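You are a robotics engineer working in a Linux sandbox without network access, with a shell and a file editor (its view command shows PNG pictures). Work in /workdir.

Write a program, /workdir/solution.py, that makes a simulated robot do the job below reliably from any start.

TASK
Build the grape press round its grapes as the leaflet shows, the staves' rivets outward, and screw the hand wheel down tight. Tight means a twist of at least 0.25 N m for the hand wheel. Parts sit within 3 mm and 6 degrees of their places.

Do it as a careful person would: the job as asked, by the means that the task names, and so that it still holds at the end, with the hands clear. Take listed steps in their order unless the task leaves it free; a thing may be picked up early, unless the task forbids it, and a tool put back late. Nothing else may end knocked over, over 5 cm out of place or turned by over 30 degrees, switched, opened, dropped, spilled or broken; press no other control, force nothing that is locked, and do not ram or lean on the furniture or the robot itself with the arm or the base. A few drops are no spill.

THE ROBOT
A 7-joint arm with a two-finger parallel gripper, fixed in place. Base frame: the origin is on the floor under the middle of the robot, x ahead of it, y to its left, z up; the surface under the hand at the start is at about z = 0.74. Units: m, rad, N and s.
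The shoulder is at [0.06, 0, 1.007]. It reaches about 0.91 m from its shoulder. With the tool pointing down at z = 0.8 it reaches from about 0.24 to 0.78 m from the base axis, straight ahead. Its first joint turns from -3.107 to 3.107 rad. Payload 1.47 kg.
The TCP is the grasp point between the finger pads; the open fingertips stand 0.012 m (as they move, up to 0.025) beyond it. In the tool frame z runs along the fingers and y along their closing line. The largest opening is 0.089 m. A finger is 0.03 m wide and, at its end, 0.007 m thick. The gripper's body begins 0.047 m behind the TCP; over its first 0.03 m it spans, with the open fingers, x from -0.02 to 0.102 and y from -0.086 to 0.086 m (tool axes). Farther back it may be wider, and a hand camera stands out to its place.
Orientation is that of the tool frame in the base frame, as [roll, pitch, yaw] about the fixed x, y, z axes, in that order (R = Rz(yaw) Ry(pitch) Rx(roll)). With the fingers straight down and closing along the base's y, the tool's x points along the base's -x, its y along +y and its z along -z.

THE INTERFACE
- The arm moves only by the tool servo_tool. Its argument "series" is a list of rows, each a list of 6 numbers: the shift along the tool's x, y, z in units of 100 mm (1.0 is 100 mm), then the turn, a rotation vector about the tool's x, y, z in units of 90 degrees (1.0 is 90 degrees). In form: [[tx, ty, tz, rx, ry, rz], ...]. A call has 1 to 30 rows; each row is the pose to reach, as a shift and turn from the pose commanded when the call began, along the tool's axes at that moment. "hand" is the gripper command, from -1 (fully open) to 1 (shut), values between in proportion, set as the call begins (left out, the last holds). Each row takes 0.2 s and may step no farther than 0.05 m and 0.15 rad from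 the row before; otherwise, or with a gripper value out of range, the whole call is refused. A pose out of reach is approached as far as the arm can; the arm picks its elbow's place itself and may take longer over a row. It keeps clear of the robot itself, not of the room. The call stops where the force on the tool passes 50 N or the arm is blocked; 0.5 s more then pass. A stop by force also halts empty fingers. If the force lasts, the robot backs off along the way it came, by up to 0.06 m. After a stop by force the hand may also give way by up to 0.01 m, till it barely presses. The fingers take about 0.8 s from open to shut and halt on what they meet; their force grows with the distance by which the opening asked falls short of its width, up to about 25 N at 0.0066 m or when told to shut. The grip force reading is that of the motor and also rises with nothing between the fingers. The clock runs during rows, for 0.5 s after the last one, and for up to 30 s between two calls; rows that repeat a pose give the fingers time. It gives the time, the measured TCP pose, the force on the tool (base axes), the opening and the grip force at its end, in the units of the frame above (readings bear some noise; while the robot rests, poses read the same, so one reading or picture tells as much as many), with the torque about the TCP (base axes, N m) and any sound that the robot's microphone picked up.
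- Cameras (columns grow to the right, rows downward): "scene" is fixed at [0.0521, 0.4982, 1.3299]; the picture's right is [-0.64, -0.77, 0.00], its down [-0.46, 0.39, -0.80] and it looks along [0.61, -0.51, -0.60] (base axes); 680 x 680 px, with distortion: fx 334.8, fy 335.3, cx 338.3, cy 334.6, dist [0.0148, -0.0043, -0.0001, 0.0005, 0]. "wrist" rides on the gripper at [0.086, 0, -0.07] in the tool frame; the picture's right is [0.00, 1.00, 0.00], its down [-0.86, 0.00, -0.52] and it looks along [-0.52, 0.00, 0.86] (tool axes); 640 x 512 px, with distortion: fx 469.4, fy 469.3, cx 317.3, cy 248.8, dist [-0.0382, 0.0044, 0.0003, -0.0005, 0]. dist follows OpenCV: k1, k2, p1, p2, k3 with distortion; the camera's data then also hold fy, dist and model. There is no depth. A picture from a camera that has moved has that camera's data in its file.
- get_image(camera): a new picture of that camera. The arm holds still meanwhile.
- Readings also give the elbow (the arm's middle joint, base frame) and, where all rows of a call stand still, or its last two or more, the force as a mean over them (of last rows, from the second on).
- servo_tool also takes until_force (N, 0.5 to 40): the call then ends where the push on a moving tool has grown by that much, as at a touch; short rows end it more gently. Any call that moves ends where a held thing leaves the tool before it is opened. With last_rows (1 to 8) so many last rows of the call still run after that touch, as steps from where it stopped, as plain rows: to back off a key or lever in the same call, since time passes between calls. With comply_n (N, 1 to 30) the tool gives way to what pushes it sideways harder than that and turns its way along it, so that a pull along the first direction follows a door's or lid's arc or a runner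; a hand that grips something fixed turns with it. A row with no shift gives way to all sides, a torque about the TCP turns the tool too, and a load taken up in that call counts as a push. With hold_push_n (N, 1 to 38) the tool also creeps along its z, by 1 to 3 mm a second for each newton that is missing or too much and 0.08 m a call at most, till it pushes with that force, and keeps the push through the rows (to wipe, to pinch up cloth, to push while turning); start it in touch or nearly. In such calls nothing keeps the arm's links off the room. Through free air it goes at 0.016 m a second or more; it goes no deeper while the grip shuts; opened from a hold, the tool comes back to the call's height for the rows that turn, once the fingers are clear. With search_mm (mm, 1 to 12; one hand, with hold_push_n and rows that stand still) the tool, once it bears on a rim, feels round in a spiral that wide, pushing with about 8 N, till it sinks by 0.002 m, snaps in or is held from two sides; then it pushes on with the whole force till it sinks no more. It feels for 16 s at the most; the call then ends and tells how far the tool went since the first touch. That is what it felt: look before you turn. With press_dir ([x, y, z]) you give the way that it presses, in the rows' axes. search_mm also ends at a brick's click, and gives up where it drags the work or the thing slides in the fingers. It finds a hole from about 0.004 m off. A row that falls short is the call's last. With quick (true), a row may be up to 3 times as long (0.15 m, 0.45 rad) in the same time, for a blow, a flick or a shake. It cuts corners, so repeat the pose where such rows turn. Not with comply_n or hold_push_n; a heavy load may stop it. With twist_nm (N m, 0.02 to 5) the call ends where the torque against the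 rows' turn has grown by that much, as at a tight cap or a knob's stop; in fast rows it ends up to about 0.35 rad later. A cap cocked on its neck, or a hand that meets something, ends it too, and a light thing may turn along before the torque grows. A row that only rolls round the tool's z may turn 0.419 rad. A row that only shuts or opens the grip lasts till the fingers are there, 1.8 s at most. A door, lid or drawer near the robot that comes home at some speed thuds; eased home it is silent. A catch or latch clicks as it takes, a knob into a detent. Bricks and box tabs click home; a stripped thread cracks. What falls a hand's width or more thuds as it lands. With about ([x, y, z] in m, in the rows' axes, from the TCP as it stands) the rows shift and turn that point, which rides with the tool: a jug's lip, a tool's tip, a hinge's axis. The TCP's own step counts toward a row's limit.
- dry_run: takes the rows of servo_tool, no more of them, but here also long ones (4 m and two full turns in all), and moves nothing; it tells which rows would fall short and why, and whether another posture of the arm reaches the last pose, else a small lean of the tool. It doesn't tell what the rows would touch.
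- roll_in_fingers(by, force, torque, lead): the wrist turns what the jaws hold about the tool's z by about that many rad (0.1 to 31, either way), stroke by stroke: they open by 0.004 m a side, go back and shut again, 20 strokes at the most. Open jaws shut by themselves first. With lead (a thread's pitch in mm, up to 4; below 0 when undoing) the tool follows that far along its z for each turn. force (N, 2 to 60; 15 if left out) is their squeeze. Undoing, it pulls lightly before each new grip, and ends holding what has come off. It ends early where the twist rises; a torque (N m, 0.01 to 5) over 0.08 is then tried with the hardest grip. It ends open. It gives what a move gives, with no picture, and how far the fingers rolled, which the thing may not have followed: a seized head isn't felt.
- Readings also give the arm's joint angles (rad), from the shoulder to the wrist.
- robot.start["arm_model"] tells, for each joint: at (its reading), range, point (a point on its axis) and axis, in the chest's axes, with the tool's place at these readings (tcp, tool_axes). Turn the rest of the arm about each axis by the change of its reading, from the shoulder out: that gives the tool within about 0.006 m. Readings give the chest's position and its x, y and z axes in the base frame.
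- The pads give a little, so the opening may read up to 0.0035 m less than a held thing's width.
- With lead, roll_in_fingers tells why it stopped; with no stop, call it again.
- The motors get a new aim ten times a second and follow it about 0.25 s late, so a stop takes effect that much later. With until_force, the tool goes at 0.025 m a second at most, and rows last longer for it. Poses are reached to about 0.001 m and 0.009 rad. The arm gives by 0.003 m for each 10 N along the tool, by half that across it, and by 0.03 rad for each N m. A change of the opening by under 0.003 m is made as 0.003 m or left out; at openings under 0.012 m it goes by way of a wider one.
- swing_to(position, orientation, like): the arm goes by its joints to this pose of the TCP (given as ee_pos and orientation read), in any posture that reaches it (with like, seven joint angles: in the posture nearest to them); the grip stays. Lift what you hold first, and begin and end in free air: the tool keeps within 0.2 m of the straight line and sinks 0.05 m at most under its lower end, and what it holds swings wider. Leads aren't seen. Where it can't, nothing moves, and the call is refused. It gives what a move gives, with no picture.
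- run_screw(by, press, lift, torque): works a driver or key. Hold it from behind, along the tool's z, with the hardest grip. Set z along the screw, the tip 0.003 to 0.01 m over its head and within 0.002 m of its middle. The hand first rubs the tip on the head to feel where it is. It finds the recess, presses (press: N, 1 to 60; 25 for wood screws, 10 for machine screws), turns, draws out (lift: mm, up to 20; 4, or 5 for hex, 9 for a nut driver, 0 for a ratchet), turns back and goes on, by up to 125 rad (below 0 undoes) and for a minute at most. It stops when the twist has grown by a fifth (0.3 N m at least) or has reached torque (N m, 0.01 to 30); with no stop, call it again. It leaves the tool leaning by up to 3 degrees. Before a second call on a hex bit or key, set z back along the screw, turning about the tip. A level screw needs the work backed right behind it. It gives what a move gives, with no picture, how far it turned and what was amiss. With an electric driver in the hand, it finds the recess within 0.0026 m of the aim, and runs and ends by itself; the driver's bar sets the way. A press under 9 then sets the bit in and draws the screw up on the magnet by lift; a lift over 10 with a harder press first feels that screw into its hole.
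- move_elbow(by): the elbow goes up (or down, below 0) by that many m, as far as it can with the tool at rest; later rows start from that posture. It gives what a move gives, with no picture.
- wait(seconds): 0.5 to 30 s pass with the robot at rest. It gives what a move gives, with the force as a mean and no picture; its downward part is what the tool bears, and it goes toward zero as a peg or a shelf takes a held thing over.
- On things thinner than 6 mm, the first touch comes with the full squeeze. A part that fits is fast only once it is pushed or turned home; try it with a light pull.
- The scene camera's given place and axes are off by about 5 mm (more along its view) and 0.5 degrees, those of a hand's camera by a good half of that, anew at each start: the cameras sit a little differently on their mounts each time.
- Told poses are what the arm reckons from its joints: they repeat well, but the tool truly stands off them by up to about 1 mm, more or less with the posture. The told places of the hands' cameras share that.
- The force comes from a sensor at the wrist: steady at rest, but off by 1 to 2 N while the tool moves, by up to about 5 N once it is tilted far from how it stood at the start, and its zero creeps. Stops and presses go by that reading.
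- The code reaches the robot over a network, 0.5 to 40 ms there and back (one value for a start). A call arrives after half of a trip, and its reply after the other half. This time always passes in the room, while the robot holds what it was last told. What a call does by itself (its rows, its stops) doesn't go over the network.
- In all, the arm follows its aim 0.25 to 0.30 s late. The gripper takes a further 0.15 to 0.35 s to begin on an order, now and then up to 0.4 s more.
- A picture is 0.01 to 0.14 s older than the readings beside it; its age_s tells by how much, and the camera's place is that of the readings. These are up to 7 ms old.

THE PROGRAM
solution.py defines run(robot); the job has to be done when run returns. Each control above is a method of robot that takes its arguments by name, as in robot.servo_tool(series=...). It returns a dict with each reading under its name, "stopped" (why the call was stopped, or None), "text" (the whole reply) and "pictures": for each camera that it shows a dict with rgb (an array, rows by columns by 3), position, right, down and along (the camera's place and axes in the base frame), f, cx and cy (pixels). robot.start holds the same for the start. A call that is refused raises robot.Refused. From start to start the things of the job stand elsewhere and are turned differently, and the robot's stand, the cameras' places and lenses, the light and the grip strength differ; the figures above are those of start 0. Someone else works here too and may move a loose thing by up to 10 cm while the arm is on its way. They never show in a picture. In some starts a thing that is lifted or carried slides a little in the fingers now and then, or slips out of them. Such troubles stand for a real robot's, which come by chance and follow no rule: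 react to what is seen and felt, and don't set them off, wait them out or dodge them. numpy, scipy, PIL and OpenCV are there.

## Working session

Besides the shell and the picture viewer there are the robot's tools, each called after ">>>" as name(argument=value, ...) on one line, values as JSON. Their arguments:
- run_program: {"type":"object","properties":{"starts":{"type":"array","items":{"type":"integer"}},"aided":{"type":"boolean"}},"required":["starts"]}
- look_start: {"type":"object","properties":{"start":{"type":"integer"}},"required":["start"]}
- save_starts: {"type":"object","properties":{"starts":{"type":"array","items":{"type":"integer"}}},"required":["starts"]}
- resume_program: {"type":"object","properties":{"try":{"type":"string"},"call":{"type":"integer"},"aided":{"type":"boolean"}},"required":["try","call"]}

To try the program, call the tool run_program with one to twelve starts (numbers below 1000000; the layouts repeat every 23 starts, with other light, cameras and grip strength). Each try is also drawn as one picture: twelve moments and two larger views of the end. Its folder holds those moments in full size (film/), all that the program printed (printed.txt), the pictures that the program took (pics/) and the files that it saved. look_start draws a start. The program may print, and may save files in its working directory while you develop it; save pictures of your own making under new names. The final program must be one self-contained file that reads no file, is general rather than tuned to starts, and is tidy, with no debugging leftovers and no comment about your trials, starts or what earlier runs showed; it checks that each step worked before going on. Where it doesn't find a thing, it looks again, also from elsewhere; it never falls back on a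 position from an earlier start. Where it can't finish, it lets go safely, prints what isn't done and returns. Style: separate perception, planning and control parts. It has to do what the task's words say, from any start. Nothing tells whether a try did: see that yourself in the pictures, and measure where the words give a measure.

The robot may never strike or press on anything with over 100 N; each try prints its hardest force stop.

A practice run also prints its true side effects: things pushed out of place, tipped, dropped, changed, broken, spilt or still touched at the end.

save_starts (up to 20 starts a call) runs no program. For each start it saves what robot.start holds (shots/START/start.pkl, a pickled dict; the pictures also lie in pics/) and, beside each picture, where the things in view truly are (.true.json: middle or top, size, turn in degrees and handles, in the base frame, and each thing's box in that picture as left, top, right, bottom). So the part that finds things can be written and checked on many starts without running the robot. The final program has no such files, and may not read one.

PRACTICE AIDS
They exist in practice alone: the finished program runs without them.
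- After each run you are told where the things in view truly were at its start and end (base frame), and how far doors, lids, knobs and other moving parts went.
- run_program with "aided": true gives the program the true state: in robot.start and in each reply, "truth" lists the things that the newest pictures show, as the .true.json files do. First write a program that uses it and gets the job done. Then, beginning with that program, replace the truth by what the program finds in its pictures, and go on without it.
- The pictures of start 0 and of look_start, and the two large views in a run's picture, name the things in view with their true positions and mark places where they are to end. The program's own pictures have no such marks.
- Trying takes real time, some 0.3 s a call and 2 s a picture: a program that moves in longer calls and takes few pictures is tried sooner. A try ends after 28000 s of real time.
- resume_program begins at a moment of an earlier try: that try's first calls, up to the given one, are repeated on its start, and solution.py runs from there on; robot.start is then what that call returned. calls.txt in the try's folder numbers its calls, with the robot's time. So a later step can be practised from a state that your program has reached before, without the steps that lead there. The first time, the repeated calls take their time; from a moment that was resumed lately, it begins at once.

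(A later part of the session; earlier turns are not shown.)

```bash
cd /workdir && cat src/c_*.py
```

```text
# ======================================================================================
# Perception: pictures
# ======================================================================================

# Each colour as ranges of hue (degrees), saturation and log brightness against the bare table.
COLOURS = {
    "purple": ((14, 60), (0.15, 9), (-9, 9)),
    "red": ((-18, 12), (0.25, 9), (-9, 9)),
    "dark wood": ((-45, -20), (0.13, 0.47), (-9, 0.1)),
    "oak": ((-62, -41), (0.22, 9), (-9, 9)),
    "pale wood": ((-66, -42), (0.18, 0.62), (-9, 9)),
    "brass": ((-100, -66), (0.2, 9), (-9, 9)),
    "ivory": ((-999, 999), (-1, 0.2), (-0.7, 9)),
    "print": ((-999, 999), (0.16, 9), (-9, 9)),
}
LOOKS_LIKE = {"oak": "pale wood", "pale wood": "oak"}


def within(values, limits, softness):
    """1 well inside the limits, 0 well outside, a ramp between."""
    return np.clip(np.minimum(values - limits[0], limits[1] - values) / softness + 0.5, 0, 1)


def table_colour(pictures):
    """The colour of the bare table, which fills most of the pictures."""
    pixels = np.vstack([cv2.resize(picture["rgb"], (80, 64), interpolation=cv2.INTER_AREA)[:38]
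                        for picture in pictures]).reshape(-1, 3).astype(float)
    return np.median(pixels[np.ptp(np.log(pixels + 5), axis=1) < 0.25], axis=0)


def fill_hull(image, pixels, value):
    hull = cv2.convexHull(np.round(np.clip(pixels, -2000, 2000) * 8).astype(np.int32))
    cv2.fillConvexPoly(image, hull, value, shift=3)


class View:
    """A picture of the wrist camera, free of distortion and colour cast."""

    def __init__(self, picture, white, mount, tool, opening):
        self.lens = np.array([[picture["f"], 0, picture["cx"]],
                              [0, picture["fy"], picture["cy"]], [0, 0, 1.0]])
        axes = np.column_stack([picture["right"], picture["down"], picture["along"]])
        self.told = Pose(picture["position"], turn(turn_vector(axes)))
        self.camera = self.told * mount
        self.tool = tool
        self.fingers = finger_shape(round(opening / MM))
        self.size = np.array(picture["rgb"].shape[1::-1])
        maps = cv2.initUndistortRectifyMap(self.lens, np.array(picture["dist"], float), None,
                                           self.lens, tuple(self.size.tolist()), cv2.CV_32FC1)
        rgb = (picture["rgb"] / white).astype(np.float32)
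        self.rgb = cv2.remap(rgb, *maps, cv2.INTER_CUBIC, borderMode=cv2.BORDER_REPLICATE)
        self.shares = {}

    @cached_property
    def tones(self):
        """Hue, saturation and log brightness of each pixel."""
        red, green, blue = cv2.split(np.log(cv2.GaussianBlur(self.rgb, (0, 0), 1).clip(0) + 0.03))
        return (np.degrees(np.arctan2(blue - green, red - green)),
                np.hypot(blue - green, red - green), green)

    @cached_property
    def contrast(self):
        """Brightness and two colour differences, for finding edges."""
        mixing = np.array([[0.3, 0.6, 0.1], [1.5, -1.5, 0], [0, -1.5, 1.5]], np.float32)
        return cv2.GaussianBlur(self.rgb @ mixing.T, (0, 0), 0.6)

    def share(self, colour):
        """How well each pixel matches the colour, from 0 to 1."""
        if colour not in self.shares:
            ramps = map(within, self.tones, COLOURS[colour], (8, 0.08, 0.3))
            self.shares[colour] = np.prod(list(ramps), axis=0).astype(np.float32)
        return self.shares[colour]

    def project(self, points, camera=None):
        seen = (camera or self.camera).inverse()(points) @ self.lens.T
        return seen[:, :2] / np.maximum(seen[:, 2:], 5 * MM)

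    def frames(self, points, border=4):
        pixels = self.project(points)
        return np.all((pixels > border) & (pixels < self.size - border), axis=1)

    def shows(self, points, things):
        """Which points lie in the picture, with neither a finger nor a thing before them."""
        shown = self.frames(points)
        for shape, pose, margin in [(self.fingers, self.tool, 0.3 * MM)] + [
                (thing.shape, thing.pose, -0.4 * MM) for thing in things]:
            local = pose.inverse()
            shown[shown] = ~shape.hides(local(points[shown]), local(self.camera.p), margin)
        return shown

    def sample(self, image, points):
        return cv2.remap(image, np.float32(self.project(points)[None]), None, cv2.INTER_LINEAR)[0]

    def uncovered(self, things, colours=None):
        """1 where the picture shows neither the fingers nor a part of the things in those colours."""
        mask = np.ones(self.size[::-1], np.uint8)
        for shape, pose in [(self.fingers, self.tool)] + [(t.shape, t.pose) for t in things]:
            for solid in shape.solids:
                if not (colours and solid.colour) or solid.colour in colours:
                    fill_hull(mask, self.project(pose(solid.corners)), 0)
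        return cv2.erode(mask, np.ones((5, 5), np.uint8)).astype(np.float32)

    def depths(self, things):
        """How far away the things are at each pixel."""
        depths = np.full(self.size[::-1] // 2, 9.0, np.float32)
        for thing in things:
            points = thing.pose(thing.shape.surface(3 * MM))
            points = points[self.frames(points, 0)]
            columns, rows = (self.project(points) / 2).astype(int).T
            np.minimum.at(depths, (rows, columns), np.linalg.norm(points - self.camera.p, axis=1))
        depths = cv2.morphologyEx(depths, cv2.MORPH_OPEN, np.ones((5, 5), np.uint8))
        return cv2.resize(depths, tuple(self.size.tolist()), interpolation=cv2.INTER_NEAREST)

    def unexplained(self, colour, things):
        """How well each pixel matches the colour, where none of the things has that colour."""
        return self.share(colour) * self.uncovered(things, [colour, LOOKS_LIKE.get(colour)])

    def from_above(self, image, corner, cell, size):
        """The image laid on the level plane through corner; columns run along x, rows along y."""
        plane = np.column_stack([(cell, 0, 0), (0, cell, 0), corner - self.camera.p])
        return cv2.warpPerspective(image, self.lens @ self.camera.R.T @ plane, tuple(size),
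                                   flags=cv2.INTER_LINEAR | cv2.WARP_INVERSE_MAP)


# ======================================================================================
# Perception: finding a thing by its coloured silhouette
# ======================================================================================

class Finder:
    """Looks for things in some views, leaving out what the known things cover."""

    def __init__(self, views, known):
        self.views = views
        self.masks = [view.uncovered(known) for view in views]

    def near(self, kind, guess, reach, swings):
        """The best score and pose within reach of a guess, turned by one of the swings."""
        shape, middle = kind.shape, guess(kind.shape.middle)
        cell = max(1.5 * MM, shape.radius / 45, reach / 25)
        steps = int(reach / cell)
        poses = [nudged(guess, middle, (0, 0, 0, 0, 0, swing)) for swing in swings]
        agreement, sight = np.stack([self.votes(view, mask, kind, poses, middle, cell, steps)
                                     for view, mask in zip(self.views, self.masks)], axis=1)
        scores = agreement.sum(axis=0) / (sight.sum(axis=0) + 0.05)
        scores *= np.clip(sight.max(axis=0) / 0.7, 0, 1)
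        best, row, column = np.unravel_index(scores.argmax(), scores.shape)
        shift = np.array([column - steps, row - steps, 0]) * cell
        return float(scores.max()), poses[best].shifted(shift)

    @staticmethod
    def votes(view, mask, kind, poses, middle, cell, steps):
        """For each pose and shift: the colours' agreement, and the share that is in sight."""
        eye, solids = view.camera.p, kind.shape.solids
        rays = np.array([pose(kind.shape.corners) for pose in poses]) - eye
        votes = np.zeros((2, len(poses), 2 * steps + 1, 2 * steps + 1), np.float32)
        if rays[..., 2].max() > -0.03 or not view.frames(middle[None], -60)[0]:
            return votes
        shadows = (eye + rays * ((middle[2] - eye[2]) / rays[..., 2:]))[..., :2]
        low = shadows.min(axis=(0, 1)) - 4 * cell
        size = ((shadows.max(axis=(0, 1)) - low) / cell).astype(int) + 5
        patch = (np.r_[low - steps * cell, middle[2]], cell, (size + 2 * steps).tolist())
        sight = view.from_above(mask, *patch)
        signs = {colour: view.from_above(view.share(colour), *patch) * 2 * sight - sight
                 for colour in kind.colours}
        cuts = np.cumsum([len(solid.corners) for solid in solids])
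        for k, shadow in enumerate((shadows - low) / cell):
            labels = np.zeros(size[::-1], np.uint8)
            for solid, corners in zip(solids, np.split(shadow, cuts)):
                fill_hull(labels, corners, (kind.colours + [solid.colour]).index(solid.colour) + 1)
            for label, colour in enumerate(kind.colours, 1):
                inside = (labels == label).astype(np.float32)
                around = cv2.dilate(inside, np.ones((7, 7), np.uint8)) - inside
                inside, around = inside / (inside.sum() + 1), around / (around.sum() + 1)
                votes[0, k] += cv2.matchTemplate(signs[colour], inside - around, cv2.TM_CCORR)
                votes[1, k] += cv2.matchTemplate(sight, inside + around, cv2.TM_CCORR)
        return votes / (2 * len(kind.colours))

    def coloured_spots(self, kind, tile):
        """The middles of those tiles of the table that show something of the kind's colour."""
        corner, cell = np.array([0.15, -0.85, TABLE + kind.shape.middle[2]]), 5 * MM
        patch = (corner, cell, (170, 340))
        colour, sight = np.sum([[view.from_above(view.share(kind.colours[-1]) * mask, *patch),
                                 view.from_above(mask, *patch)]
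                                for view, mask in zip(self.views, self.masks)], axis=0)
        stride = round(tile / cell)
        area = cv2.boxFilter(np.float32(colour > 0.6 * sight + 0.1), -1, (stride, stride),
                             normalize=False) * cell ** 2
        area = cv2.dilate(area, np.ones((round(kind.shape.radius / cell),) * 2, np.uint8))
        return [corner + np.array([column, row, 0]) * stride * cell
                for row, column in np.argwhere(area[::stride, ::stride] > (14 * MM) ** 2)]

    def anywhere(self, kind, yaws=None, tile=0.12):
        """Scores and poses, best first, of such things as stand somewhere on the table."""
        if yaws is None:
            yaws = np.arange(0, 2 * np.pi / kind.folds - 0.01, np.pi / 12)
        rough = [self.near(kind, Pose((*(spot - kind.shape.middle)[:2], TABLE)), tile * 0.6, yaws)
                 for spot in self.coloured_spots(kind, tile)]
        return distinct(kind, [self.near(kind, pose, 20 * MM, np.linspace(-0.2, 0.2, 9))
                               for _, pose in distinct(kind, rough)[:4]])


def distinct(kind, finds):
    """The finds, best first, without the poorer ones at the same place."""
    kept = []
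    for score, pose in sorted(finds, key=lambda find: -find[0]):
        if all(np.linalg.norm(pose(kind.shape.middle) - other(kind.shape.middle))
               > kind.shape.radius / 2 for _, other in kept):
            kept.append((score, pose))
    return kept


# ======================================================================================
# Perception: fitting a thing's edges
# ======================================================================================

@dataclass
class Matches:
    """Where a picture shows some of a shape's edge points."""
    pixels: np.ndarray
    normals: np.ndarray
    weights: np.ndarray
    due: np.ndarray           # which of the edges ought to show


def match_edges(view, camera, shape, pose, index, reach):
    """Looks across each edge, up to reach pixels either way, for a step that fits it."""
    points, along, face_a, face_b = (shape.edges[index] @ pose.R.T).transpose(1, 0, 2)
    points = points + pose.p
    sight = unit(camera.p - points)
    facing_a, facing_b = np.sum(face_a * sight, axis=1), np.sum(face_b * sight, axis=1)
    crease = np.minimum(facing_a, facing_b) > 0
    a_first = np.where(crease, face_a[:, 2] > face_b[:, 2], facing_a > facing_b)[:, None]
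    outward = np.where(a_first, 1, -1) * (face_b - face_a)
    pixels = view.project(points, camera)
    tangents = unit(view.project(points + along * 1e-4, camera) - pixels)
    normals = tangents[:, ::-1] * (1, -1)
    beyond = np.where(a_first, face_a, face_b)
    outward = outward - beyond * np.sum(outward * beyond, axis=1, keepdims=True)
    normals *= np.sign(np.sum(normals * (view.project(points + outward * 1e-4, camera) - pixels),
                              axis=1, keepdims=True))
    offsets = np.arange(-reach - 2.5, reach + 2.6, 0.5)
    lines = pixels[:, None] + offsets[:, None] * normals[:, None]

    def profile(image):
        return np.mean([cv2.remap(image, np.float32(lines + side * tangents[:, None]), None,
                                  cv2.INTER_LINEAR) for side in (-1.5, 0, 1.5)], axis=0)

    share = np.zeros(lines.shape[:2])
    for colour in set(shape.edge_colours[index]):
        chosen = shape.edge_colours[index] == colour
        share[chosen] = profile(view.share(colour))[chosen]
    contrast = profile(view.contrast)
    change = contrast[:, 5:-3] - contrast[:, 3:-5]
    strength = np.linalg.norm(change, axis=2)
    inner, outer = share[:, :-10], share[:, 10:]
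    sharp = (np.abs(face_a[:, 2] - face_b[:, 2]) > 0.5)[:, None]
    fitting = np.where(crease[:, None], sharp * (change[:, 1:-1, 0] < 0) * (0.5 + outer / 2),
                       1 - 0.85 * outer) * inner
    before, at, after = strength[:, :-2], strength[:, 1:-1], strength[:, 2:]
    offsets = offsets[5:-5]
    merit = fitting * np.sqrt(at) * (at >= after) * (at > before)
    best = np.arange(len(index)), np.argmax(merit * np.exp(-(offsets / reach) ** 2 / 2), axis=1)
    bend = np.minimum(before[best] - 2 * at[best] + after[best], -1e-6)
    found = offsets[best[1]] + np.clip((before[best] - after[best]) / bend / 4, -0.5, 0.5)
    seen = np.maximum(facing_a, facing_b) > 0.05
    weights = np.clip(merit[best] / 0.3 - 0.15, 0, 1) * seen
    return Matches(pixels + normals * found[:, None], normals, weights, seen & (~crease | sharp[:, 0]))


def fit_edges(views, kind, others, model, spreads, reaches):
    """Fits the parameters of model(x) -> (thing's pose, correction of the camera).

    They start at 0 with the given spreads. Returns them and the share of edges that fit."""
    shape, x = kind.shape, np.zeros(len(spreads))
    first = Thing(kind, model(x)[0])
    indices = [np.flatnonzero(view.shows(first.pose(shape.edges[:, 0]), others + [first]))
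               for view in views]
    shown = [(view, index) for view, index in zip(views, indices) if len(index)]
    if not shown:
        return x, 0.0

    def misses(x):
        pose, correction = model(x)
        return np.concatenate([
            np.sum((view.project(pose(shape.edges[index, 0]), view.camera * correction)
                    - match.pixels) * match.normals, axis=1)
            for (view, index), match in zip(shown, matches)])

    for reach in reaches:
        pose, correction = model(x)
        matches = [match_edges(view, view.camera * correction, shape, pose, index, reach)
                   for view, index in shown]
        weights = np.concatenate([match.weights for match in matches])
        miss = misses(x)
        slopes = np.column_stack([(misses(x + step) - miss) / 0.01
                                  for step in np.diag(spreads) * 0.01])
        start, scaled = x / spreads, x / spreads
        for _ in range(6):
            rest = miss + slopes @ (scaled - start)
            trust = 0.25 * weights / (1 + (rest / max(0.7, reach / 4)) ** 2)
            scaled = scaled - np.linalg.solve(slopes.T * trust @ slopes + np.eye(len(x)),
                                              slopes.T @ (trust * rest) + scaled)
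        x = scaled * spreads
    right = (weights > 0) & (np.abs(misses(x)) < 1.2)
    return x, float(right.sum() / (sum(match.due.sum() for match in matches) + 5))


def refine(views, thing, others, spread=(5 * MM, 5 * MM, 0, 0, 0, 0.1), reaches=(8, 5, 3, 2)):
    """The thing's pose by its edges, and how well they fit."""
    def model(x):
        return nudged(thing.pose, thing.middle, x), Pose()

    x, fit = fit_edges(views, thing.kind, others, model, np.array(spread) + 1e-9, reaches)
    return model(x)[0], fit


class Silhouette:
    """Weighs poses of a thing near a spot: by the area (m2) of its outline that shows a colour
    which no known thing explains, less the area that shows another colour."""

    def __init__(self, views, known, kind, spot):
        self.views, self.shape, self.votes = views, kind.shape, []
        for view in views:
            colour, distance = kind.colours[0], np.linalg.norm(spot - view.camera.p)
            lit = within(view.tones[2], (-1.15, 9), 0.4)
            votes = view.unexplained(colour, known) - (1 - view.share(colour)) * lit
            votes *= view.uncovered([]) * (view.depths(known) > distance)
            self.votes.append(votes * (distance / view.lens[0, 0]) ** 2 / len(views))

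    def score(self, pose):
        total = 0.0
        for view, votes in zip(self.views, self.votes):
            mask = np.zeros(votes.shape, np.uint8)
            for solid in self.shape.solids:
                fill_hull(mask, view.project(pose(solid.corners)), 1)
            total += cv2.mean(votes, mask)[0] * cv2.countNonZero(mask)
        return total

    def best(self, finds, favour=0.0):
        """Of some poses and their edges' fits, the best by both measures; the first is favoured."""
        scores = np.array([self.score(pose) for pose, _ in finds])
        area, ample = max(scores.max(), (10 * MM) ** 2), (22 * MM) ** 2
        merits = (np.array([fit for _, fit in finds]) + 2 * scores / area) * min(area / ample, 1)
        merits[0] += favour
        return finds[merits.argmax()]


def hold_seen(view, grip, others):
    """The tool in the frame of the thing that it holds.

    The thing may have slid down between the pads or swung about their closing line, and a
    stave may face the other way."""
    kind, expected = grip.thing.kind, grip.hold.inverse()
    pads, down = UP * (fingertip(grip.width) - 10 * MM), -UP @ view.tool.R
    outline = Silhouette([view], others, kind, view.tool(pads))

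    def slid(slide, swing):
        return nudged(expected, pads, np.r_[down * slide, 0, swing, 0])

    def best_swing(slide):
        return max(np.arange(-grip.play, grip.play, 0.025), key=lambda swing: outline.score(
            view.tool * slid(slide, swing)) - abs(swing) * (5 * MM) ** 2)

    def fitted(start, slack=1):
        spreads = np.array([0.6 * MM, 0.4 * MM, 0.5 * MM * slack, 0.01, 0.012 * slack, 0.012])
        x, fit = fit_edges([view], kind, [], lambda x: (view.tool * nudged(start, pads, x), Pose()),
                           spreads, (10, 6, 4, 3, 2))
        return view.tool * nudged(start, pads, x), fit

    finds = [fitted(expected)] + [fitted(slid(slide, swing), 3) for slide in np.arange(-6, 20, 2) * MM
                                  for swing in (0, best_swing(slide))]
    if kind is STAVE:
        finds.append(fitted(nudged(expected, pads, np.r_[0, 0, 0, expected.R[:, 2] * np.pi])))
    return outline.best(finds, favour=0.15)[0].inverse() * view.tool


def colour_seen(views, thing, others):
    """How much of the thing shows its colour, in the view that shows least of it."""
    points, shares = thing.pose(thing.shape.core), [1.0]
    for view in views:
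        shown = points[view.shows(points, others)]
        if len(shown) > len(points) / 10:
            shares.append(view.sample(view.share(thing.kind.colours[0]), shown).mean())
    return float(min(shares))


def calibrate(views, press, others):
    """The press's pose and the camera's true seat, from views all round the press."""
    def model(x):
        return press.pose * Pose.flat(x[0], x[1], 0, x[2]), Pose.twist(x[3:])

    spreads = np.array([10 * MM, 10 * MM, 0.1] + [3 * MM] * 3 + [0.01] * 3)
    x, fit = fit_edges(views, press.kind, others, model, spreads, (14, 10, 7, 5, 3, 2, 2))
    return *model(x), fit


# ======================================================================================
# Perception: small marks that tell which way round a thing stands
# ======================================================================================

def spout_and_feet_seen(views, pose):
    """How red it is where a press at this pose has its spout and its feet."""
    foot = level(rectangle(104, 114, -8, 8), 5)
    marks = [foot @ turn(UP * k * 2 * np.pi / 3) for k in range(3)]
    marks.append(np.array([(-120, 0, 30), (-124, 0, 30), (-128, 0, 30)]))
    cover, total = [Thing(PRESS, pose.raised(-6 * MM))], 0.0
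    for mark in marks:
        points = pose(mark * MM)
        reds = np.concatenate([view.sample(view.share("red"), points)[view.shows(points, cover)]
                               for view in views])
        total += reds.sum() / (len(reds) + 1)
    return total


def rivets_seen(views, staves, others):
    """Over 0 where the staves' rivets show as grey spots, under 0 where they ought to but don't."""
    total = weight = 0.0
    for view in views:
        for stave in staves:
            points = stave.pose(np.array([(7, 0, 69), (7, -8, 69), (7, 8, 69)]) * MM)
            facing = unit(view.camera.p - points[0]) @ stave.pose.R[:, 0]
            if facing > 0.2 and view.shows(points, others + staves).all():
                rivet, *wood = view.sample(view.tones[1], points)
                total += facing * (min(wood) - rivet - 0.04)
                weight += facing
    return total / (weight + 0.2)


# ======================================================================================
# Perception: finding a thing that lies anyhow
# ======================================================================================

class Carving:
    """A box of cells over the table; a cell counts where all views show a colour that no known
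    thing explains, and counts against where a view sees through it."""

    HEIGHT = 0.21

    def __init__(self, views, known, kind, centre, reach, cell):
        self.views, self.known, self.kind, self.cell = views, known, kind, cell
        self.low = np.array([centre[0] - reach, centre[1] - reach, TABLE - cell / 2])
        size = (np.array([2 * reach, 2 * reach, self.HEIGHT]) / cell).astype(int)
        self.points = self.low + np.indices(size).reshape(3, -1).T * cell
        votes, sight = np.sum([self.votes(view, kind.colours[0]) for view in views], axis=0)
        self.field = np.where(sight > 0, votes / (sight + 1.5), -0.3).reshape(size)
        self.field[:, :, 0] = -2

    def votes(self, view, colour):
        votes = view.unexplained(colour, self.known) - 2 * (1 - view.share(colour))
        depths = view.depths(self.known) * view.uncovered([])
        pixels = view.project(self.points).round().astype(int).clip(0, view.size - 1).T[::-1]
        shown = view.frames(self.points) & (np.linalg.norm(self.points - view.camera.p, axis=1)
                                            < depths[tuple(pixels)] + 2 * MM)
        return np.array([votes[tuple(pixels)] * shown, shown])

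    def bright_spots(self):
        """The spots with most of the colour, the brightest first."""
        blurred = ndimage.gaussian_filter(self.field.clip(0), 10 * MM / self.cell).ravel()
        for _ in range(3):
            spot = self.points[blurred.argmax()]
            if blurred.max() > 0.01:
                yield spot
            blurred[np.linalg.norm(self.points - spot, axis=1) < 90 * MM] = 0

    def scores(self, middles, axes):
        core = self.kind.shape.core[:120] - self.kind.shape.middle
        cells = (middles[:, None] + core @ axes.transpose(0, 2, 1) - self.low) / self.cell
        values = ndimage.map_coordinates(self.field, cells.reshape(-1, 3).T, order=1, cval=-2)
        return values.reshape(len(middles), -1).mean(axis=1) - (middles[:, 2] - TABLE) / 2

    def rough_poses(self, count=4000, kept=40, trials=30):
        """Poses that fill the counting cells, best first, by random search."""
        shape, random = self.kind.shape, np.random.default_rng(0)
        chances = self.field.clip(0).ravel() ** 2 + 1e-12
        seeds = random.choice(self.points, count, p=chances / chances.sum())
        faces = Rotation.create_group("O")[random.integers(24, size=count)]
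        axes = (turn(random.normal(size=(count, 3)) * random.choice([0.05, 0.5], (count, 1)))
                @ turn(np.outer(random.uniform(0, 2 * np.pi, count), UP)) @ faces.as_matrix())
        middles = seeds - np.einsum("nij,nj->ni", axes, random.choice(shape.core - shape.middle, count))
        best = np.argsort(-self.scores(middles, axes))[:kept]
        middles, axes = middles[best], axes[best]
        for stride in np.geomspace(12 * MM, 1 * MM, 30):
            steps = random.normal(size=(kept, trials, 6)) * stride * (random.random((kept, trials, 6)) < 0.5)
            steps[:, 0] = 0
            middles = (middles[:, None] + steps[..., :3]).reshape(-1, 3)
            axes = turn(steps[..., 3:].reshape(-1, 3) * 1.5 / shape.radius) @ axes.repeat(trials, axis=0)
            scores = self.scores(middles, axes).reshape(kept, trials)
            best = np.arange(kept) * trials + scores.argmax(axis=1)
            middles, axes = middles[best], axes[best]
        return [Pose(middles[k] - axes[k] @ shape.middle, axes[k])
                for k in np.argsort(-scores.max(axis=1))]

    def starting_poses(self):
        """The rough poses every way round; the best of them also as they would lie flat."""
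        kind, starts = self.kind, []
        poses = self.rough_poses()
        quarter = np.eye(3)[kind.shape.half_size.argmax()] * np.pi / 2
        flat = [kind.settled(kind.rolled(poses[0], quarter * k)) for k in (0, 1)]
        for pose, turning in product(flat + poses, (0 * X, np.pi * X, np.pi * Y, np.pi * UP)):
            start = kind.right_side_up(kind.rolled(pose, turning))
            if not any(near(start, other, 6 * MM, 0.25) for other in starts):
                starts.append(start)
        return starts[:36]

    def best_pose(self):
        """The pose that fits the pictures best, or None if even that fits poorly."""
        kind, views, known = self.kind, self.views, self.known

        def fitted(start):
            spread = (4 * MM, 4 * MM, 4 * MM, 0.15, 0.15, 0.15)
            return refine(views, Thing(kind, start), known, spread, (12, 8, 5, 3, 2, 2))

        finds = [fitted(start) for start in self.starting_poses()]
        spot = max(finds, key=lambda find: find[1])[0](kind.shape.middle)
        outline = Silhouette(views, known, kind, spot)
        pose, fit = outline.best(finds)
        if fit < 0.25 or outline.score(pose) < (10 * MM) ** 2:
            return None
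        if kind is STAVE:
            other, _ = fitted(kind.rolled(pose, np.pi * UP))
            rivets = [rivets_seen(views, [Thing(kind, way)], known) for way in (pose, other)]
            pose = other if rivets[1] > rivets[0] + 0.02 else pose
        if near(kind.settled(pose), pose, 4 * MM, 0.06):
            pose, _ = refine(views, Thing(kind, kind.settled(pose)), known, reaches=(3, 2, 2))
        return pose
```

```bash
cd /workdir && cat src/d_*.py src/e_*.py
```

```text
# ======================================================================================
# Planning: the arm's reach
# ======================================================================================

SHOULDER = np.array([0.06, 0.0, 0.0])
CAMERA_MOUNT = Pose((0.0863, 0.0, -0.0706),
                    np.column_stack([(0, 1, 0), (-0.856, 0, -0.517), (-0.517, 0, 0.856)]))


def tool_axes(bearing, pitch=0.0):
    """Fingers down, the camera on the side of bearing; pitch swings the fingers that way."""
    down = np.column_stack([heading(bearing), heading(bearing - np.pi / 2), -UP])
    return down @ turn((0, pitch, 0))


def azimuth(point):
    return float(np.arctan2(point[1] - SHOULDER[1], point[0] - SHOULDER[0]))


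def to_polar(pose):
    """A tool pose as azimuth, radius, height, two leans and the wrist's roll."""
    angle = azimuth(pose.p)
    axes = turn(-UP * angle) @ pose.R
    lean = unit(np.cross(-UP, axes[:, 2])) * np.arccos(np.clip(-axes[2, 2], -1, 1))
    roll = Pose(R=turn(-lean) @ axes).yaw
    return np.array([angle, np.hypot(*(pose.p - SHOULDER)[:2]), pose.p[2], *lean[:2], roll])


def from_polar(polar):
    angle, radius, height, lean_x, lean_y, roll = polar
    return Pose(SHOULDER + heading(angle) * radius + UP * height,
                turn(UP * angle) @ turn((lean_x, lean_y, 0)) @ tool_axes(roll))


def shares(rows, eased):
    """How much of a way is done after each row; eased, it starts and ends gently."""
    count = int(np.ceil(max(rows * (1.5 if eased else 1), 1)))
    done = np.arange(1, count + 1) / count
    return done * done * (3 - 2 * done) if eased else done


def straight(start, goal, step, eased=False):
    """Poses along a straight line, without the first."""
    rows = max(np.linalg.norm(goal.p - start.p) / step,
               np.linalg.norm(turn_vector(goal.R @ start.R.T)) / 0.13)
    return [between(start, goal, share) for share in shares(rows, eased)]


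def arc(start, goal, step, eased=False):
    """Poses round the robot's axis, so that the wrist never rolls through its stop."""
    first, last = to_polar(start), to_polar(goal)
    change = last - first
    length = np.linalg.norm(change[:3] * (max(first[1], last[1]), 1, 1))
    swing = abs(change[0] + change[5]) + np.linalg.norm(change[3:5]) * (1 + abs(change[0]))
    return [from_polar(first + change * s)
            for s in shares(max(length / step, swing / 0.135), eased)]


def lean_of(tool):
    return float(np.arccos(np.clip(-tool.R[2, 2], -1, 1)))


def roll_of(tool):
    return abs(to_polar(tool)[5])


class Kinematics:
    """The arm's joints, with the elbow kept up."""

    MOVING = [0, 1, 3, 4, 5, 6]
    SPARE_REACH = 6 * MM
    LARGEST_ROLL = 2.65
    LINK_RADIUS = 65 * MM

    def __init__(self, start):
        model = start["arm_model"]
        chest = Pose(start["chest position"], np.array(start["chest axes"]).T)
        self.zero = np.array(model["at"])
        self.points = chest(model["point"])
        self.axes = unit(np.array(model["axis"]) @ chest.R.T)
        self.tool = chest * Pose(model["tcp"], np.array(model["tool_axes"]).T)
        self.low, self.high = (np.array(model["range"]) + (0.1, -0.1)).T

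    def forward(self, joints):
        """The tool's pose, and a point on each joint's axis with that axis."""
        link, points, axes = Pose(), [], []
        turns = turn(self.axes * (joints - self.zero)[:, None])
        for point, axis, rotation in zip(self.points, self.axes, turns):
            points.append(link(point))
            axes.append(link.R @ axis)
            link = link * Pose(point - rotation @ point, rotation)
        return link * self.tool, np.array(points), np.array(axes)

    def links(self, joints):
        """Middles of balls that fill the wrist and the forearm."""
        tool, points, axes = self.forward(joints)
        wrist = tool([(0, 0, -0.17), (0, 0, -0.21), (0, 0, -0.25)])
        return np.vstack([wrist, points[5] - np.outer(np.arange(0, 0.3, 0.04), axes[4])])

    def solve(self, pose):
        """Joint angles that reach the pose with a little to spare, or None."""
        polar = to_polar(pose)
        if abs(polar[5]) > self.LARGEST_ROLL:
            return None
        goal = pose.shifted(heading(polar[0]) * self.SPARE_REACH)
        joints = np.array([polar[0], 0.3, 0.0, 1.5, 0.0, 1.0, -polar[5]])
        weights = np.array([1, 1, 1, 0.3, 0.3, 0.3])
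        for _ in range(25):
            tool, points, axes = self.forward(joints)
            error = np.r_[goal.p - tool.p, turn_vector(goal.R @ tool.R.T)] * weights
            if np.linalg.norm(error) < 0.5 * MM:
                return joints
            jacobian = (np.hstack([np.cross(axes, tool.p - points), axes])[self.MOVING] * weights).T
            change = jacobian.T @ np.linalg.solve(jacobian @ jacobian.T + 1e-4 * np.eye(6), error)
            joints[self.MOVING] += change * min(1.0, 0.4 / np.abs(change).max())
            joints = np.clip(joints, self.low, self.high)
        return None


# ======================================================================================
# Planning: grips, places and paths
# ======================================================================================

class Room:
    """What is known to stand on the table."""

    def __init__(self):
        self.things = []
        self.press = None
        self.held = None              # the thing in the fingers, which is in nobody's way
        self.table = None             # a patch of the table on which things were seen to stand

    def add(self, kind, pose, **details):
        self.things.append(Thing(kind, pose, **details))
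        return self.things[-1]

    def without(self, *left_out):
        return [thing for thing in self.things if thing not in (self.held, *left_out)]

    def loose(self, kind):
        return [thing for thing in self.things if thing.kind is kind and not thing.place]

    def open_places(self, step):
        return [place for place in step.places if all(t.place is not place for t in self.things)]

    def open_steps(self):
        return [step for step in STEPS if self.open_places(step)]

    def goals(self, step):
        """The open places of a step, each with every pose in which a part fills it."""
        return [(place, self.press.pose * place * Pose.flat(0, 0, 0, fold * 2 * np.pi / step.kind.folds))
                for place in self.open_places(step) for fold in range(step.kind.folds)]

    def note_place(self, thing):
        """Notes the place that the thing fills, if any, and tells whether there is one."""
        step, thing.place = next(step for step in STEPS if step.kind is thing.kind), None
        for place, goal in self.goals(step):
            turning = turn_vector(thing.pose.R @ goal.R.T) * (1, 1, not step.spins)
            if (np.linalg.norm(thing.middle - goal(thing.shape.middle)) < step.slack
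                    and np.linalg.norm(turning) < 0.075):
                thing.place = place
        return thing.place is not None

    def move_press(self, pose):
        shift = pose * self.press.pose.inverse()
        for thing in self.things:
            if thing.place or thing is self.press:
                thing.pose = shift * thing.pose

    def staves_in(self, rack):
        return [thing for thing in self.things if thing.rack is rack]

    @staticmethod
    def on_table(thing):
        return bounds(thing.shape, thing.pose)[0][2] < TABLE + 3 * MM

    def mark_table(self):
        corners = np.vstack([thing.pose(thing.shape.corners)[:, :2] for thing in self.things])
        self.table = Solid(np.vstack([level(corners, 0), level(corners, 2)]))

    def clearance(self, points, limit, ignored=()):
        """How far the points are from the nearest thing, up to limit."""
        things = self.without(*ignored)
        if not things:
            return limit
        boxes = np.array([bounds(thing.shape, thing.pose) for thing in things]) + [[-limit], [limit]]
        rows = np.ascontiguousarray(points.T)
        met = np.all((boxes[:, 0] < rows.max(axis=1)) & (boxes[:, 1] > rows.min(axis=1)), axis=1)
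        for k in np.flatnonzero(met):
            near = points[np.all((rows > boxes[k, 0, :, None]) & (rows < boxes[k, 1, :, None]), axis=0)]
            if len(near):
                limit = min(limit, things[k].shape.distance(things[k].pose.inverse()(near)).min())
        return limit


@dataclass(eq=False)
class Grip:
    """A way to take a thing."""
    thing: Thing
    width: float
    hold: Pose                # the tool in the thing's frame
    tool: Pose = None         # the tool as it takes the thing
    opening: float = 0.0      # of the fingers as they come down
    margin: float = 0.0       # room that they keep from other things
    cost: float = 0.0
    escape: tuple = (0, 0, 0)     # sideways shift that frees the thing before it is lifted

    @property
    def release(self):
        return max(self.width + 4.5 * MM, 15 * MM)

    @property
    def play(self):
        """How far the thing may swing between the pads: widely, if it is taken off its middle."""
        lever = self.tool.R @ (self.hold.inverse()(self.thing.shape.middle) - UP * 14 * MM)
        return 0.9 if abs(np.cross(lever, UP) @ self.tool.R[:, 1]) > 15 * MM else 0.15

    def load(self):
        """Points on the thing, in the tool frame."""
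        return self.hold.inverse()(self.thing.shape.surface(4 * MM))


@dataclass(eq=False)
class Move:
    """A grip and where it takes the thing: to a place in the press, or aside onto the table."""
    grip: Grip
    goal: Pose
    place: Pose = None
    tipped: bool = False
    drop: float = 0.0
    slides: bool = False      # whether the thing slides there instead of being lifted

    @property
    def tool(self):
        """The tool as it lets go: the thing is then `drop` too high where it is held."""
        if not self.tipped:
            return (self.goal * self.grip.hold).raised(self.drop)
        held_at, half_size = self.grip.hold.p[0], self.grip.thing.shape.half_size
        far_end = np.array([-np.copysign(half_size[0], held_at), 0, half_size[2] / 2])
        tip = (0, 0, 0, 0, self.drop / (far_end[0] - held_at), 0)
        return self.goal * nudged(self.grip.hold, far_end, tip)


def leaning_hold(pitch, width):
    """The tool in a pinch's frame, leaning about the closing line, its lowest part at the origin."""
    axes = tool_axes(0, pitch)
    tip = np.array([np.cos(pitch) * np.clip(pitch, -0.8, 0.8), 0, abs(np.sin(pitch))]) * 15 * MM
    return Pose(tip - axes[:, 2] * fingertip(width), axes)


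class Planner:
    PITCHES = (0, 0.12, -0.12, 0.24, -0.24, 0.38, -0.38, 0.52, 0.66, 0.8, 0.92)
    STEEPEST = 1.0            # lean of the tool
    AMPLE = 4 * MM            # room round the gripper
    LIFT = 40 * MM
    PATH_MARGIN = 10 * MM

    def __init__(self, kinematics, room):
        self.kinematics, self.room = kinematics, room

    def reaches(self, tool):
        """Whether the arm gets there with its wrist and forearm clear."""
        joints, radius = self.kinematics.solve(tool), self.kinematics.LINK_RADIUS
        if joints is None:
            return False
        balls = self.kinematics.links(joints)
        return balls[:, 2].min() > TABLE + radius and self.room.clearance(balls, radius) >= radius

    def clear(self, points, tools, margin, ignored=()):
        """Whether points that ride with the tool keep off the things at all these poses."""
        return all(self.room.clearance(tool(points), margin, ignored) >= margin for tool in tools)

    def gripper_fits(self, tool, grip, opening, margin):
        """Whether the gripper can come straight down to the pose and work its fingers there."""
        shut, wide = (gripper_points(round(width / MM)) for width in (grip.width, opening))
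        column = [tool.raised(height * MM) for height in (0, 10, 25, 45, 70, 100)]
        return (tool(shut)[:, 2].min() > TABLE + 0.5 * MM
                and self.clear(shut, column[:1], margin, [grip.thing])
                and self.clear(wide, column, margin, [grip.thing]))

    # ---- taking a thing

    def grips(self, thing, use, margin):
        """All ways to take the thing as it lies, whether they can be done or not."""
        found = []
        for pinch in thing.kind.pinches:
            frame = thing.pose * pinch.pose
            if frame.R[2, 2] < 0.6 or use not in pinch.uses:
                continue
            for side, pitch, skew in product((0, np.pi), self.PITCHES, pinch.skews):
                hold = pinch.pose * Pose.flat(0, 0, 0, side) * leaning_hold(pitch, pinch.width)
                tool = nudged(thing.pose, frame.p, (0, 0, 0, 0, 0, skew)) * hold
                opening = (pinch.width + 30 * MM * abs(np.sin(skew))) / np.cos(skew) + 4.5 * margin
                cost = pinch.cost + 2 * lean_of(tool) - 2 * min(pitch, 0) + 3 * abs(skew)
                cost += roll_of(tool) ** 2 / 8
                cost += 2 * sum(near(hold, failed, 15 * MM, 0.6) for failed in thing.failed_holds)
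                if opening < FULL_OPENING and lean_of(tool) < self.STEEPEST:
                    found.append(Grip(thing, pinch.width, hold, tool, max(opening, 16 * MM), margin, cost))
        return sorted(found, key=lambda grip: grip.cost)

    @lru_cache(maxsize=3000)
    def can_take(self, grip):
        """Whether the grip can be done; finds the shift that frees a thing under an overhang."""
        thing, fingers, load = grip.thing, gripper_points(round(grip.width / MM)), grip.load()
        if not (thing.shape.distance(grip.hold(fingers)).min() > -2.2 * MM
                and self.gripper_fits(grip.tool, grip, grip.opening, grip.margin)
                and self.reaches(grip.tool) and self.reaches(grip.tool.raised(self.LIFT))):
            return False
        if thing.rack:
            return True
        low, carried = grip.tool.raised(2 * MM), np.vstack([load, fingers])
        leeway = self.room.clearance(low(carried), 3.5 * MM, [thing]) - 0.5 * MM
        shifts = [np.zeros(3)] + [heading(k * np.pi / 6) * length * MM
                                  for length in (12, 24, 40, 60) for k in range(12)]
        for shift in shifts:
            slide = [low.shifted(shift * s) for s in (0.25, 0.5, 0.75)]
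            rise = [low.shifted(shift).raised(height * MM) for height in range(0, 60, 8)]
            if (self.clear(carried, rise, leeway, [thing])
                    and self.clear(carried, slide, min(leeway, 0.0), [thing]) and self.reaches(rise[3])):
                grip.escape = shift
                return True
        return False

    # ---- setting it down

    def can_set(self, move, largest_drop=0.0, margin=2 * MM):
        """Whether the move can end as planned; finds the least drop that lets the fingers open."""
        for move.drop in np.arange(0, largest_drop + 0.5 * MM, MM):
            if self.gripper_fits(move.tool, move.grip, move.grip.release, margin):
                return self.reaches(move.tool) and self.reaches(move.tool.raised(2 * self.LIFT))
        return False

    def moves_into(self, grips, step):
        """All moves of these grips to the places in the press that no stray part blocks."""
        strays = [thing for thing in self.room.without(*{grip.thing for grip in grips})
                  if not (thing.place or thing is self.room.press)]
        found = []
        for place, goal in self.room.goals(step):
            column = np.vstack([goal.raised(height * MM)(step.kind.shape.core) for height in (0, 30)])
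            if self.room.clearance(column, 0.0, self.room.without(*strays)) >= 0:
                found += [Move(grip, goal, place, step.tipped) for grip in grips
                          if lean_of(goal * grip.hold) <= step.lean]
        return sorted(found, key=lambda move: move.grip.cost + 2 * lean_of(move.tool)
                      + roll_of(move.tool) ** 2 / 8)

    def direct_move(self, thing, step, margin):
        for move in self.moves_into(self.grips(thing, "build", margin), step):
            if self.can_take(move.grip) and self.can_set(move, step.drop):
                return move
        return None

    def free_spots(self, thing, up):
        """Free places on the table; the roomy ones, far from its edges and near by come first."""
        corners, found = thing.kind.resting(up)(thing.shape.corners), []
        size = np.linalg.norm(corners[:, :2], axis=1).max()
        for angle, radius in product(np.arange(-1.1, 1.1, 0.05), np.arange(0.36, 0.66, 0.03)):
            spot = SHOULDER + heading(angle) * radius + UP * TABLE
            column = spot + np.outer([4, 14, 30, 45, 100], UP) * MM
            room = self.room.clearance(column, size + 60 * MM, [thing]) - size
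            inland = min(-self.room.table.distance(spot)[0] - size / 2, 0.13)
            if room > 5 * MM and inland > 10 * MM:
                found.append((np.linalg.norm(spot - thing.middle) / 8 - room - inland / 2, spot))
        spots = []
        for _, spot in sorted(found, key=lambda pair: pair[0]):
            if all(np.linalg.norm(spot - other) > 45 * MM for other in spots):
                spots.append(spot)
        return spots[:12]

    def moves_aside(self, grip, up, spots):
        """Moves that set the gripped thing down on the table with that axis upward."""
        rest = grip.thing.kind.resting(up)
        if lean_of(rest * grip.hold) > self.STEEPEST:
            return
        for spot in spots:
            moves = [Move(grip, Pose.flat(*spot, yaw) * rest) for yaw in np.arange(12) * np.pi / 6]
            yield from islice((move for move in sorted(moves, key=lambda move: roll_of(move.tool))
                               if self.clear(grip.load(), [move.tool], 5 * MM, [grip.thing])
                               and self.can_set(move, margin=5 * MM)), 4)

    def staging_move(self, thing, up, margin, onward):
        """A move to a spot on the table from where onward() finds a further move."""
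        spots, rest, was = self.free_spots(thing, up), thing.kind.resting(up), (thing.pose, thing.rack)
        grips = sorted((grip for grip in self.grips(thing, "aside", margin)
                        if lean_of(rest * grip.hold) <= self.STEEPEST),
                       key=lambda grip: grip.cost + 3 * lean_of(rest * grip.hold) ** 2)
        for grip in islice(filter(self.can_take, grips), 4):
            for move in islice(self.moves_aside(grip, up, spots), 12):
                thing.pose, thing.rack = move.goal, None
                further = onward()
                thing.pose, thing.rack = was
                if further:
                    return move
        return None

    def righting_move(self, thing, step, margin):
        """A move that stands the thing where it can be taken from straight above and built in."""
        upright = replace(step, lean=min(step.lean, 0.13))
        return self.staging_move(thing, UP, margin, lambda: self.direct_move(thing, upright, self.AMPLE))

    def laying_move(self, thing, step, margin):
        """A move that lays the thing where it can be righted."""
        for up in sorted(thing.kind.ups, key=lambda up: -thing.pose.R[2] @ up)[:2]:
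            move = self.staging_move(thing, up, margin, lambda: self.righting_move(thing, step, self.AMPLE))
            if move:
                return move
        return None

    def shoving_move(self, thing, step):
        """A move that slides the thing home from a little beside its place."""
        for move in self.moves_into(self.grips(thing, "shove", MM), step):
            grip, move.tipped, move.slides = move.grip, False, True
            if (near(move.tool, grip.tool, 20 * MM, 0.3) and abs(move.tool.p[2] - grip.tool.p[2]) < MM
                    and self.gripper_fits(grip.tool, grip, grip.opening, 0.3 * MM)
                    and self.can_set(move, margin=0.3 * MM)):
                return move
        return None

    def dragging_move(self, thing):
        """A move in which the shut fingers, pressed on its top, drag the thing to a freer spot."""
        def worth(shift):
            spot = thing.middle + shift
            return (self.room.clearance(spot + np.outer([0, 0.05, 0.1], UP), 0.12, [thing])
                    - abs(np.linalg.norm((spot - SHOULDER)[:2]) - 0.5))

        top = (*thing.middle[:2], bounds(thing.shape, thing.pose)[1][2])
        shifts = [heading(k * np.pi / 6) * 70 * MM for k in range(12)]
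        shifts = [shift for shift in sorted(shifts, key=worth, reverse=True)
                  if self.room.table.distance(thing.middle + shift)[0] < -40 * MM][:5]
        for pitch, roll in product(self.PITCHES, (0, 0.25, -0.25, 0.5, -0.5, 1.5, -1.5)):
            tool = Pose(top) * Pose.flat(0, 0, 0, azimuth(top) + roll) * leaning_hold(pitch, 0.0)
            grip = Grip(thing, 0.0, thing.pose.inverse() * tool, tool)
            if self.gripper_fits(tool, grip, 0.0, 6 * MM) and self.reaches(tool.raised(self.LIFT)):
                for move in (Move(grip, thing.pose.shifted(shift), slides=True) for shift in shifts):
                    way = [tool] + straight(tool, move.tool, 15 * MM)
                    if (self.clear(grip.load(), way[1:], 2 * MM, [thing]) and self.can_set(move)
                            and self.clear(gripper_points(0), way, 4 * MM, [thing])
                            and all(map(self.reaches, way))):
                        return move
        return None

    def next_move(self, thing, step):
        """The move that brings the thing most nearly to its place, or None."""
        if np.linalg.norm((thing.middle - self.room.press.middle)[:2]) < 60 * MM:
            move = self.shoving_move(thing, step)
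            if move:
                return move
        for margin in (self.AMPLE, 1.5 * MM):
            for plan in (self.direct_move, self.righting_move, self.laying_move):
                move = plan(thing, step, margin)
                if move:
                    return move
        low = bounds(thing.shape, thing.pose)[1][2] < TABLE + 40 * MM
        return self.dragging_move(thing) if low and self.room.on_table(thing) else None

    # ---- getting there

    def lifted(self, tool, height):
        """The pose at that height, drawn in toward the robot as far as its reach needs."""
        for inward in np.arange(0, 0.13, 0.015):
            pose = Pose((*tool.p[:2], height), tool.R).shifted(-heading(azimuth(tool.p)) * inward)
            if self.kinematics.solve(pose) is not None:
                return pose
        return None

    def route(self, start, goal, points, ignored=()):
        """The two corners of the lowest clear path up, over and down, or None."""
        ends = [min(self.room.clearance(end(points), 2 * MM, ignored), 2 * MM) for end in (start, goal)]
        for height in np.arange(max(start.p[2], goal.p[2]), 1.25, 0.015):
            first = start if height - start.p[2] < MM else self.lifted(start, height)
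            last = goal if height - goal.p[2] < MM else self.lifted(goal, height)
            if first is None or last is None:
                return None
            over = arc(first, last, 12 * MM)
            if (self.clear(points, over, self.PATH_MARGIN, ignored)
                    and self.clear(points, straight(start, first, 12 * MM), ends[0] - MM, ignored)
                    and self.clear(points, straight(last, goal, 12 * MM), ends[1] - MM, ignored)
                    and all(self.reaches(pose) for pose in over[2:-1:4])):
                return first, last
        return None

    def hover(self, tool, points, least, ignored=()):
        """The lowest pose, at least so far over this one, that is free all round and above."""
        for height in np.arange(least, 0.2, 5 * MM):
            column = [tool.raised(height + extra * MM) for extra in (0, 20, 40, 60)]
            if self.clear(points, column, self.PATH_MARGIN, ignored):
                return self.lifted(tool, tool.p[2] + height)
        return None

    def viewpoint(self, target, distance, roll=0.0, pitch=0.5):
        """A pose that aims the camera at the target, as near to that roll and pitch as can be."""
        for share, extra in product((1, 0.6, 0.3, 0), (0, 0.2, -0.2, 0.4, -0.4)):
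            tool = Pose(R=tool_axes(azimuth(target) + roll * share, pitch + extra))
            camera = tool * CAMERA_MOUNT
            tool = tool.shifted(target - camera((0, 0, distance)))
            if self.reaches(tool) and self.clear(gripper_points(89), [tool], 15 * MM):
                return tool
        return None
```

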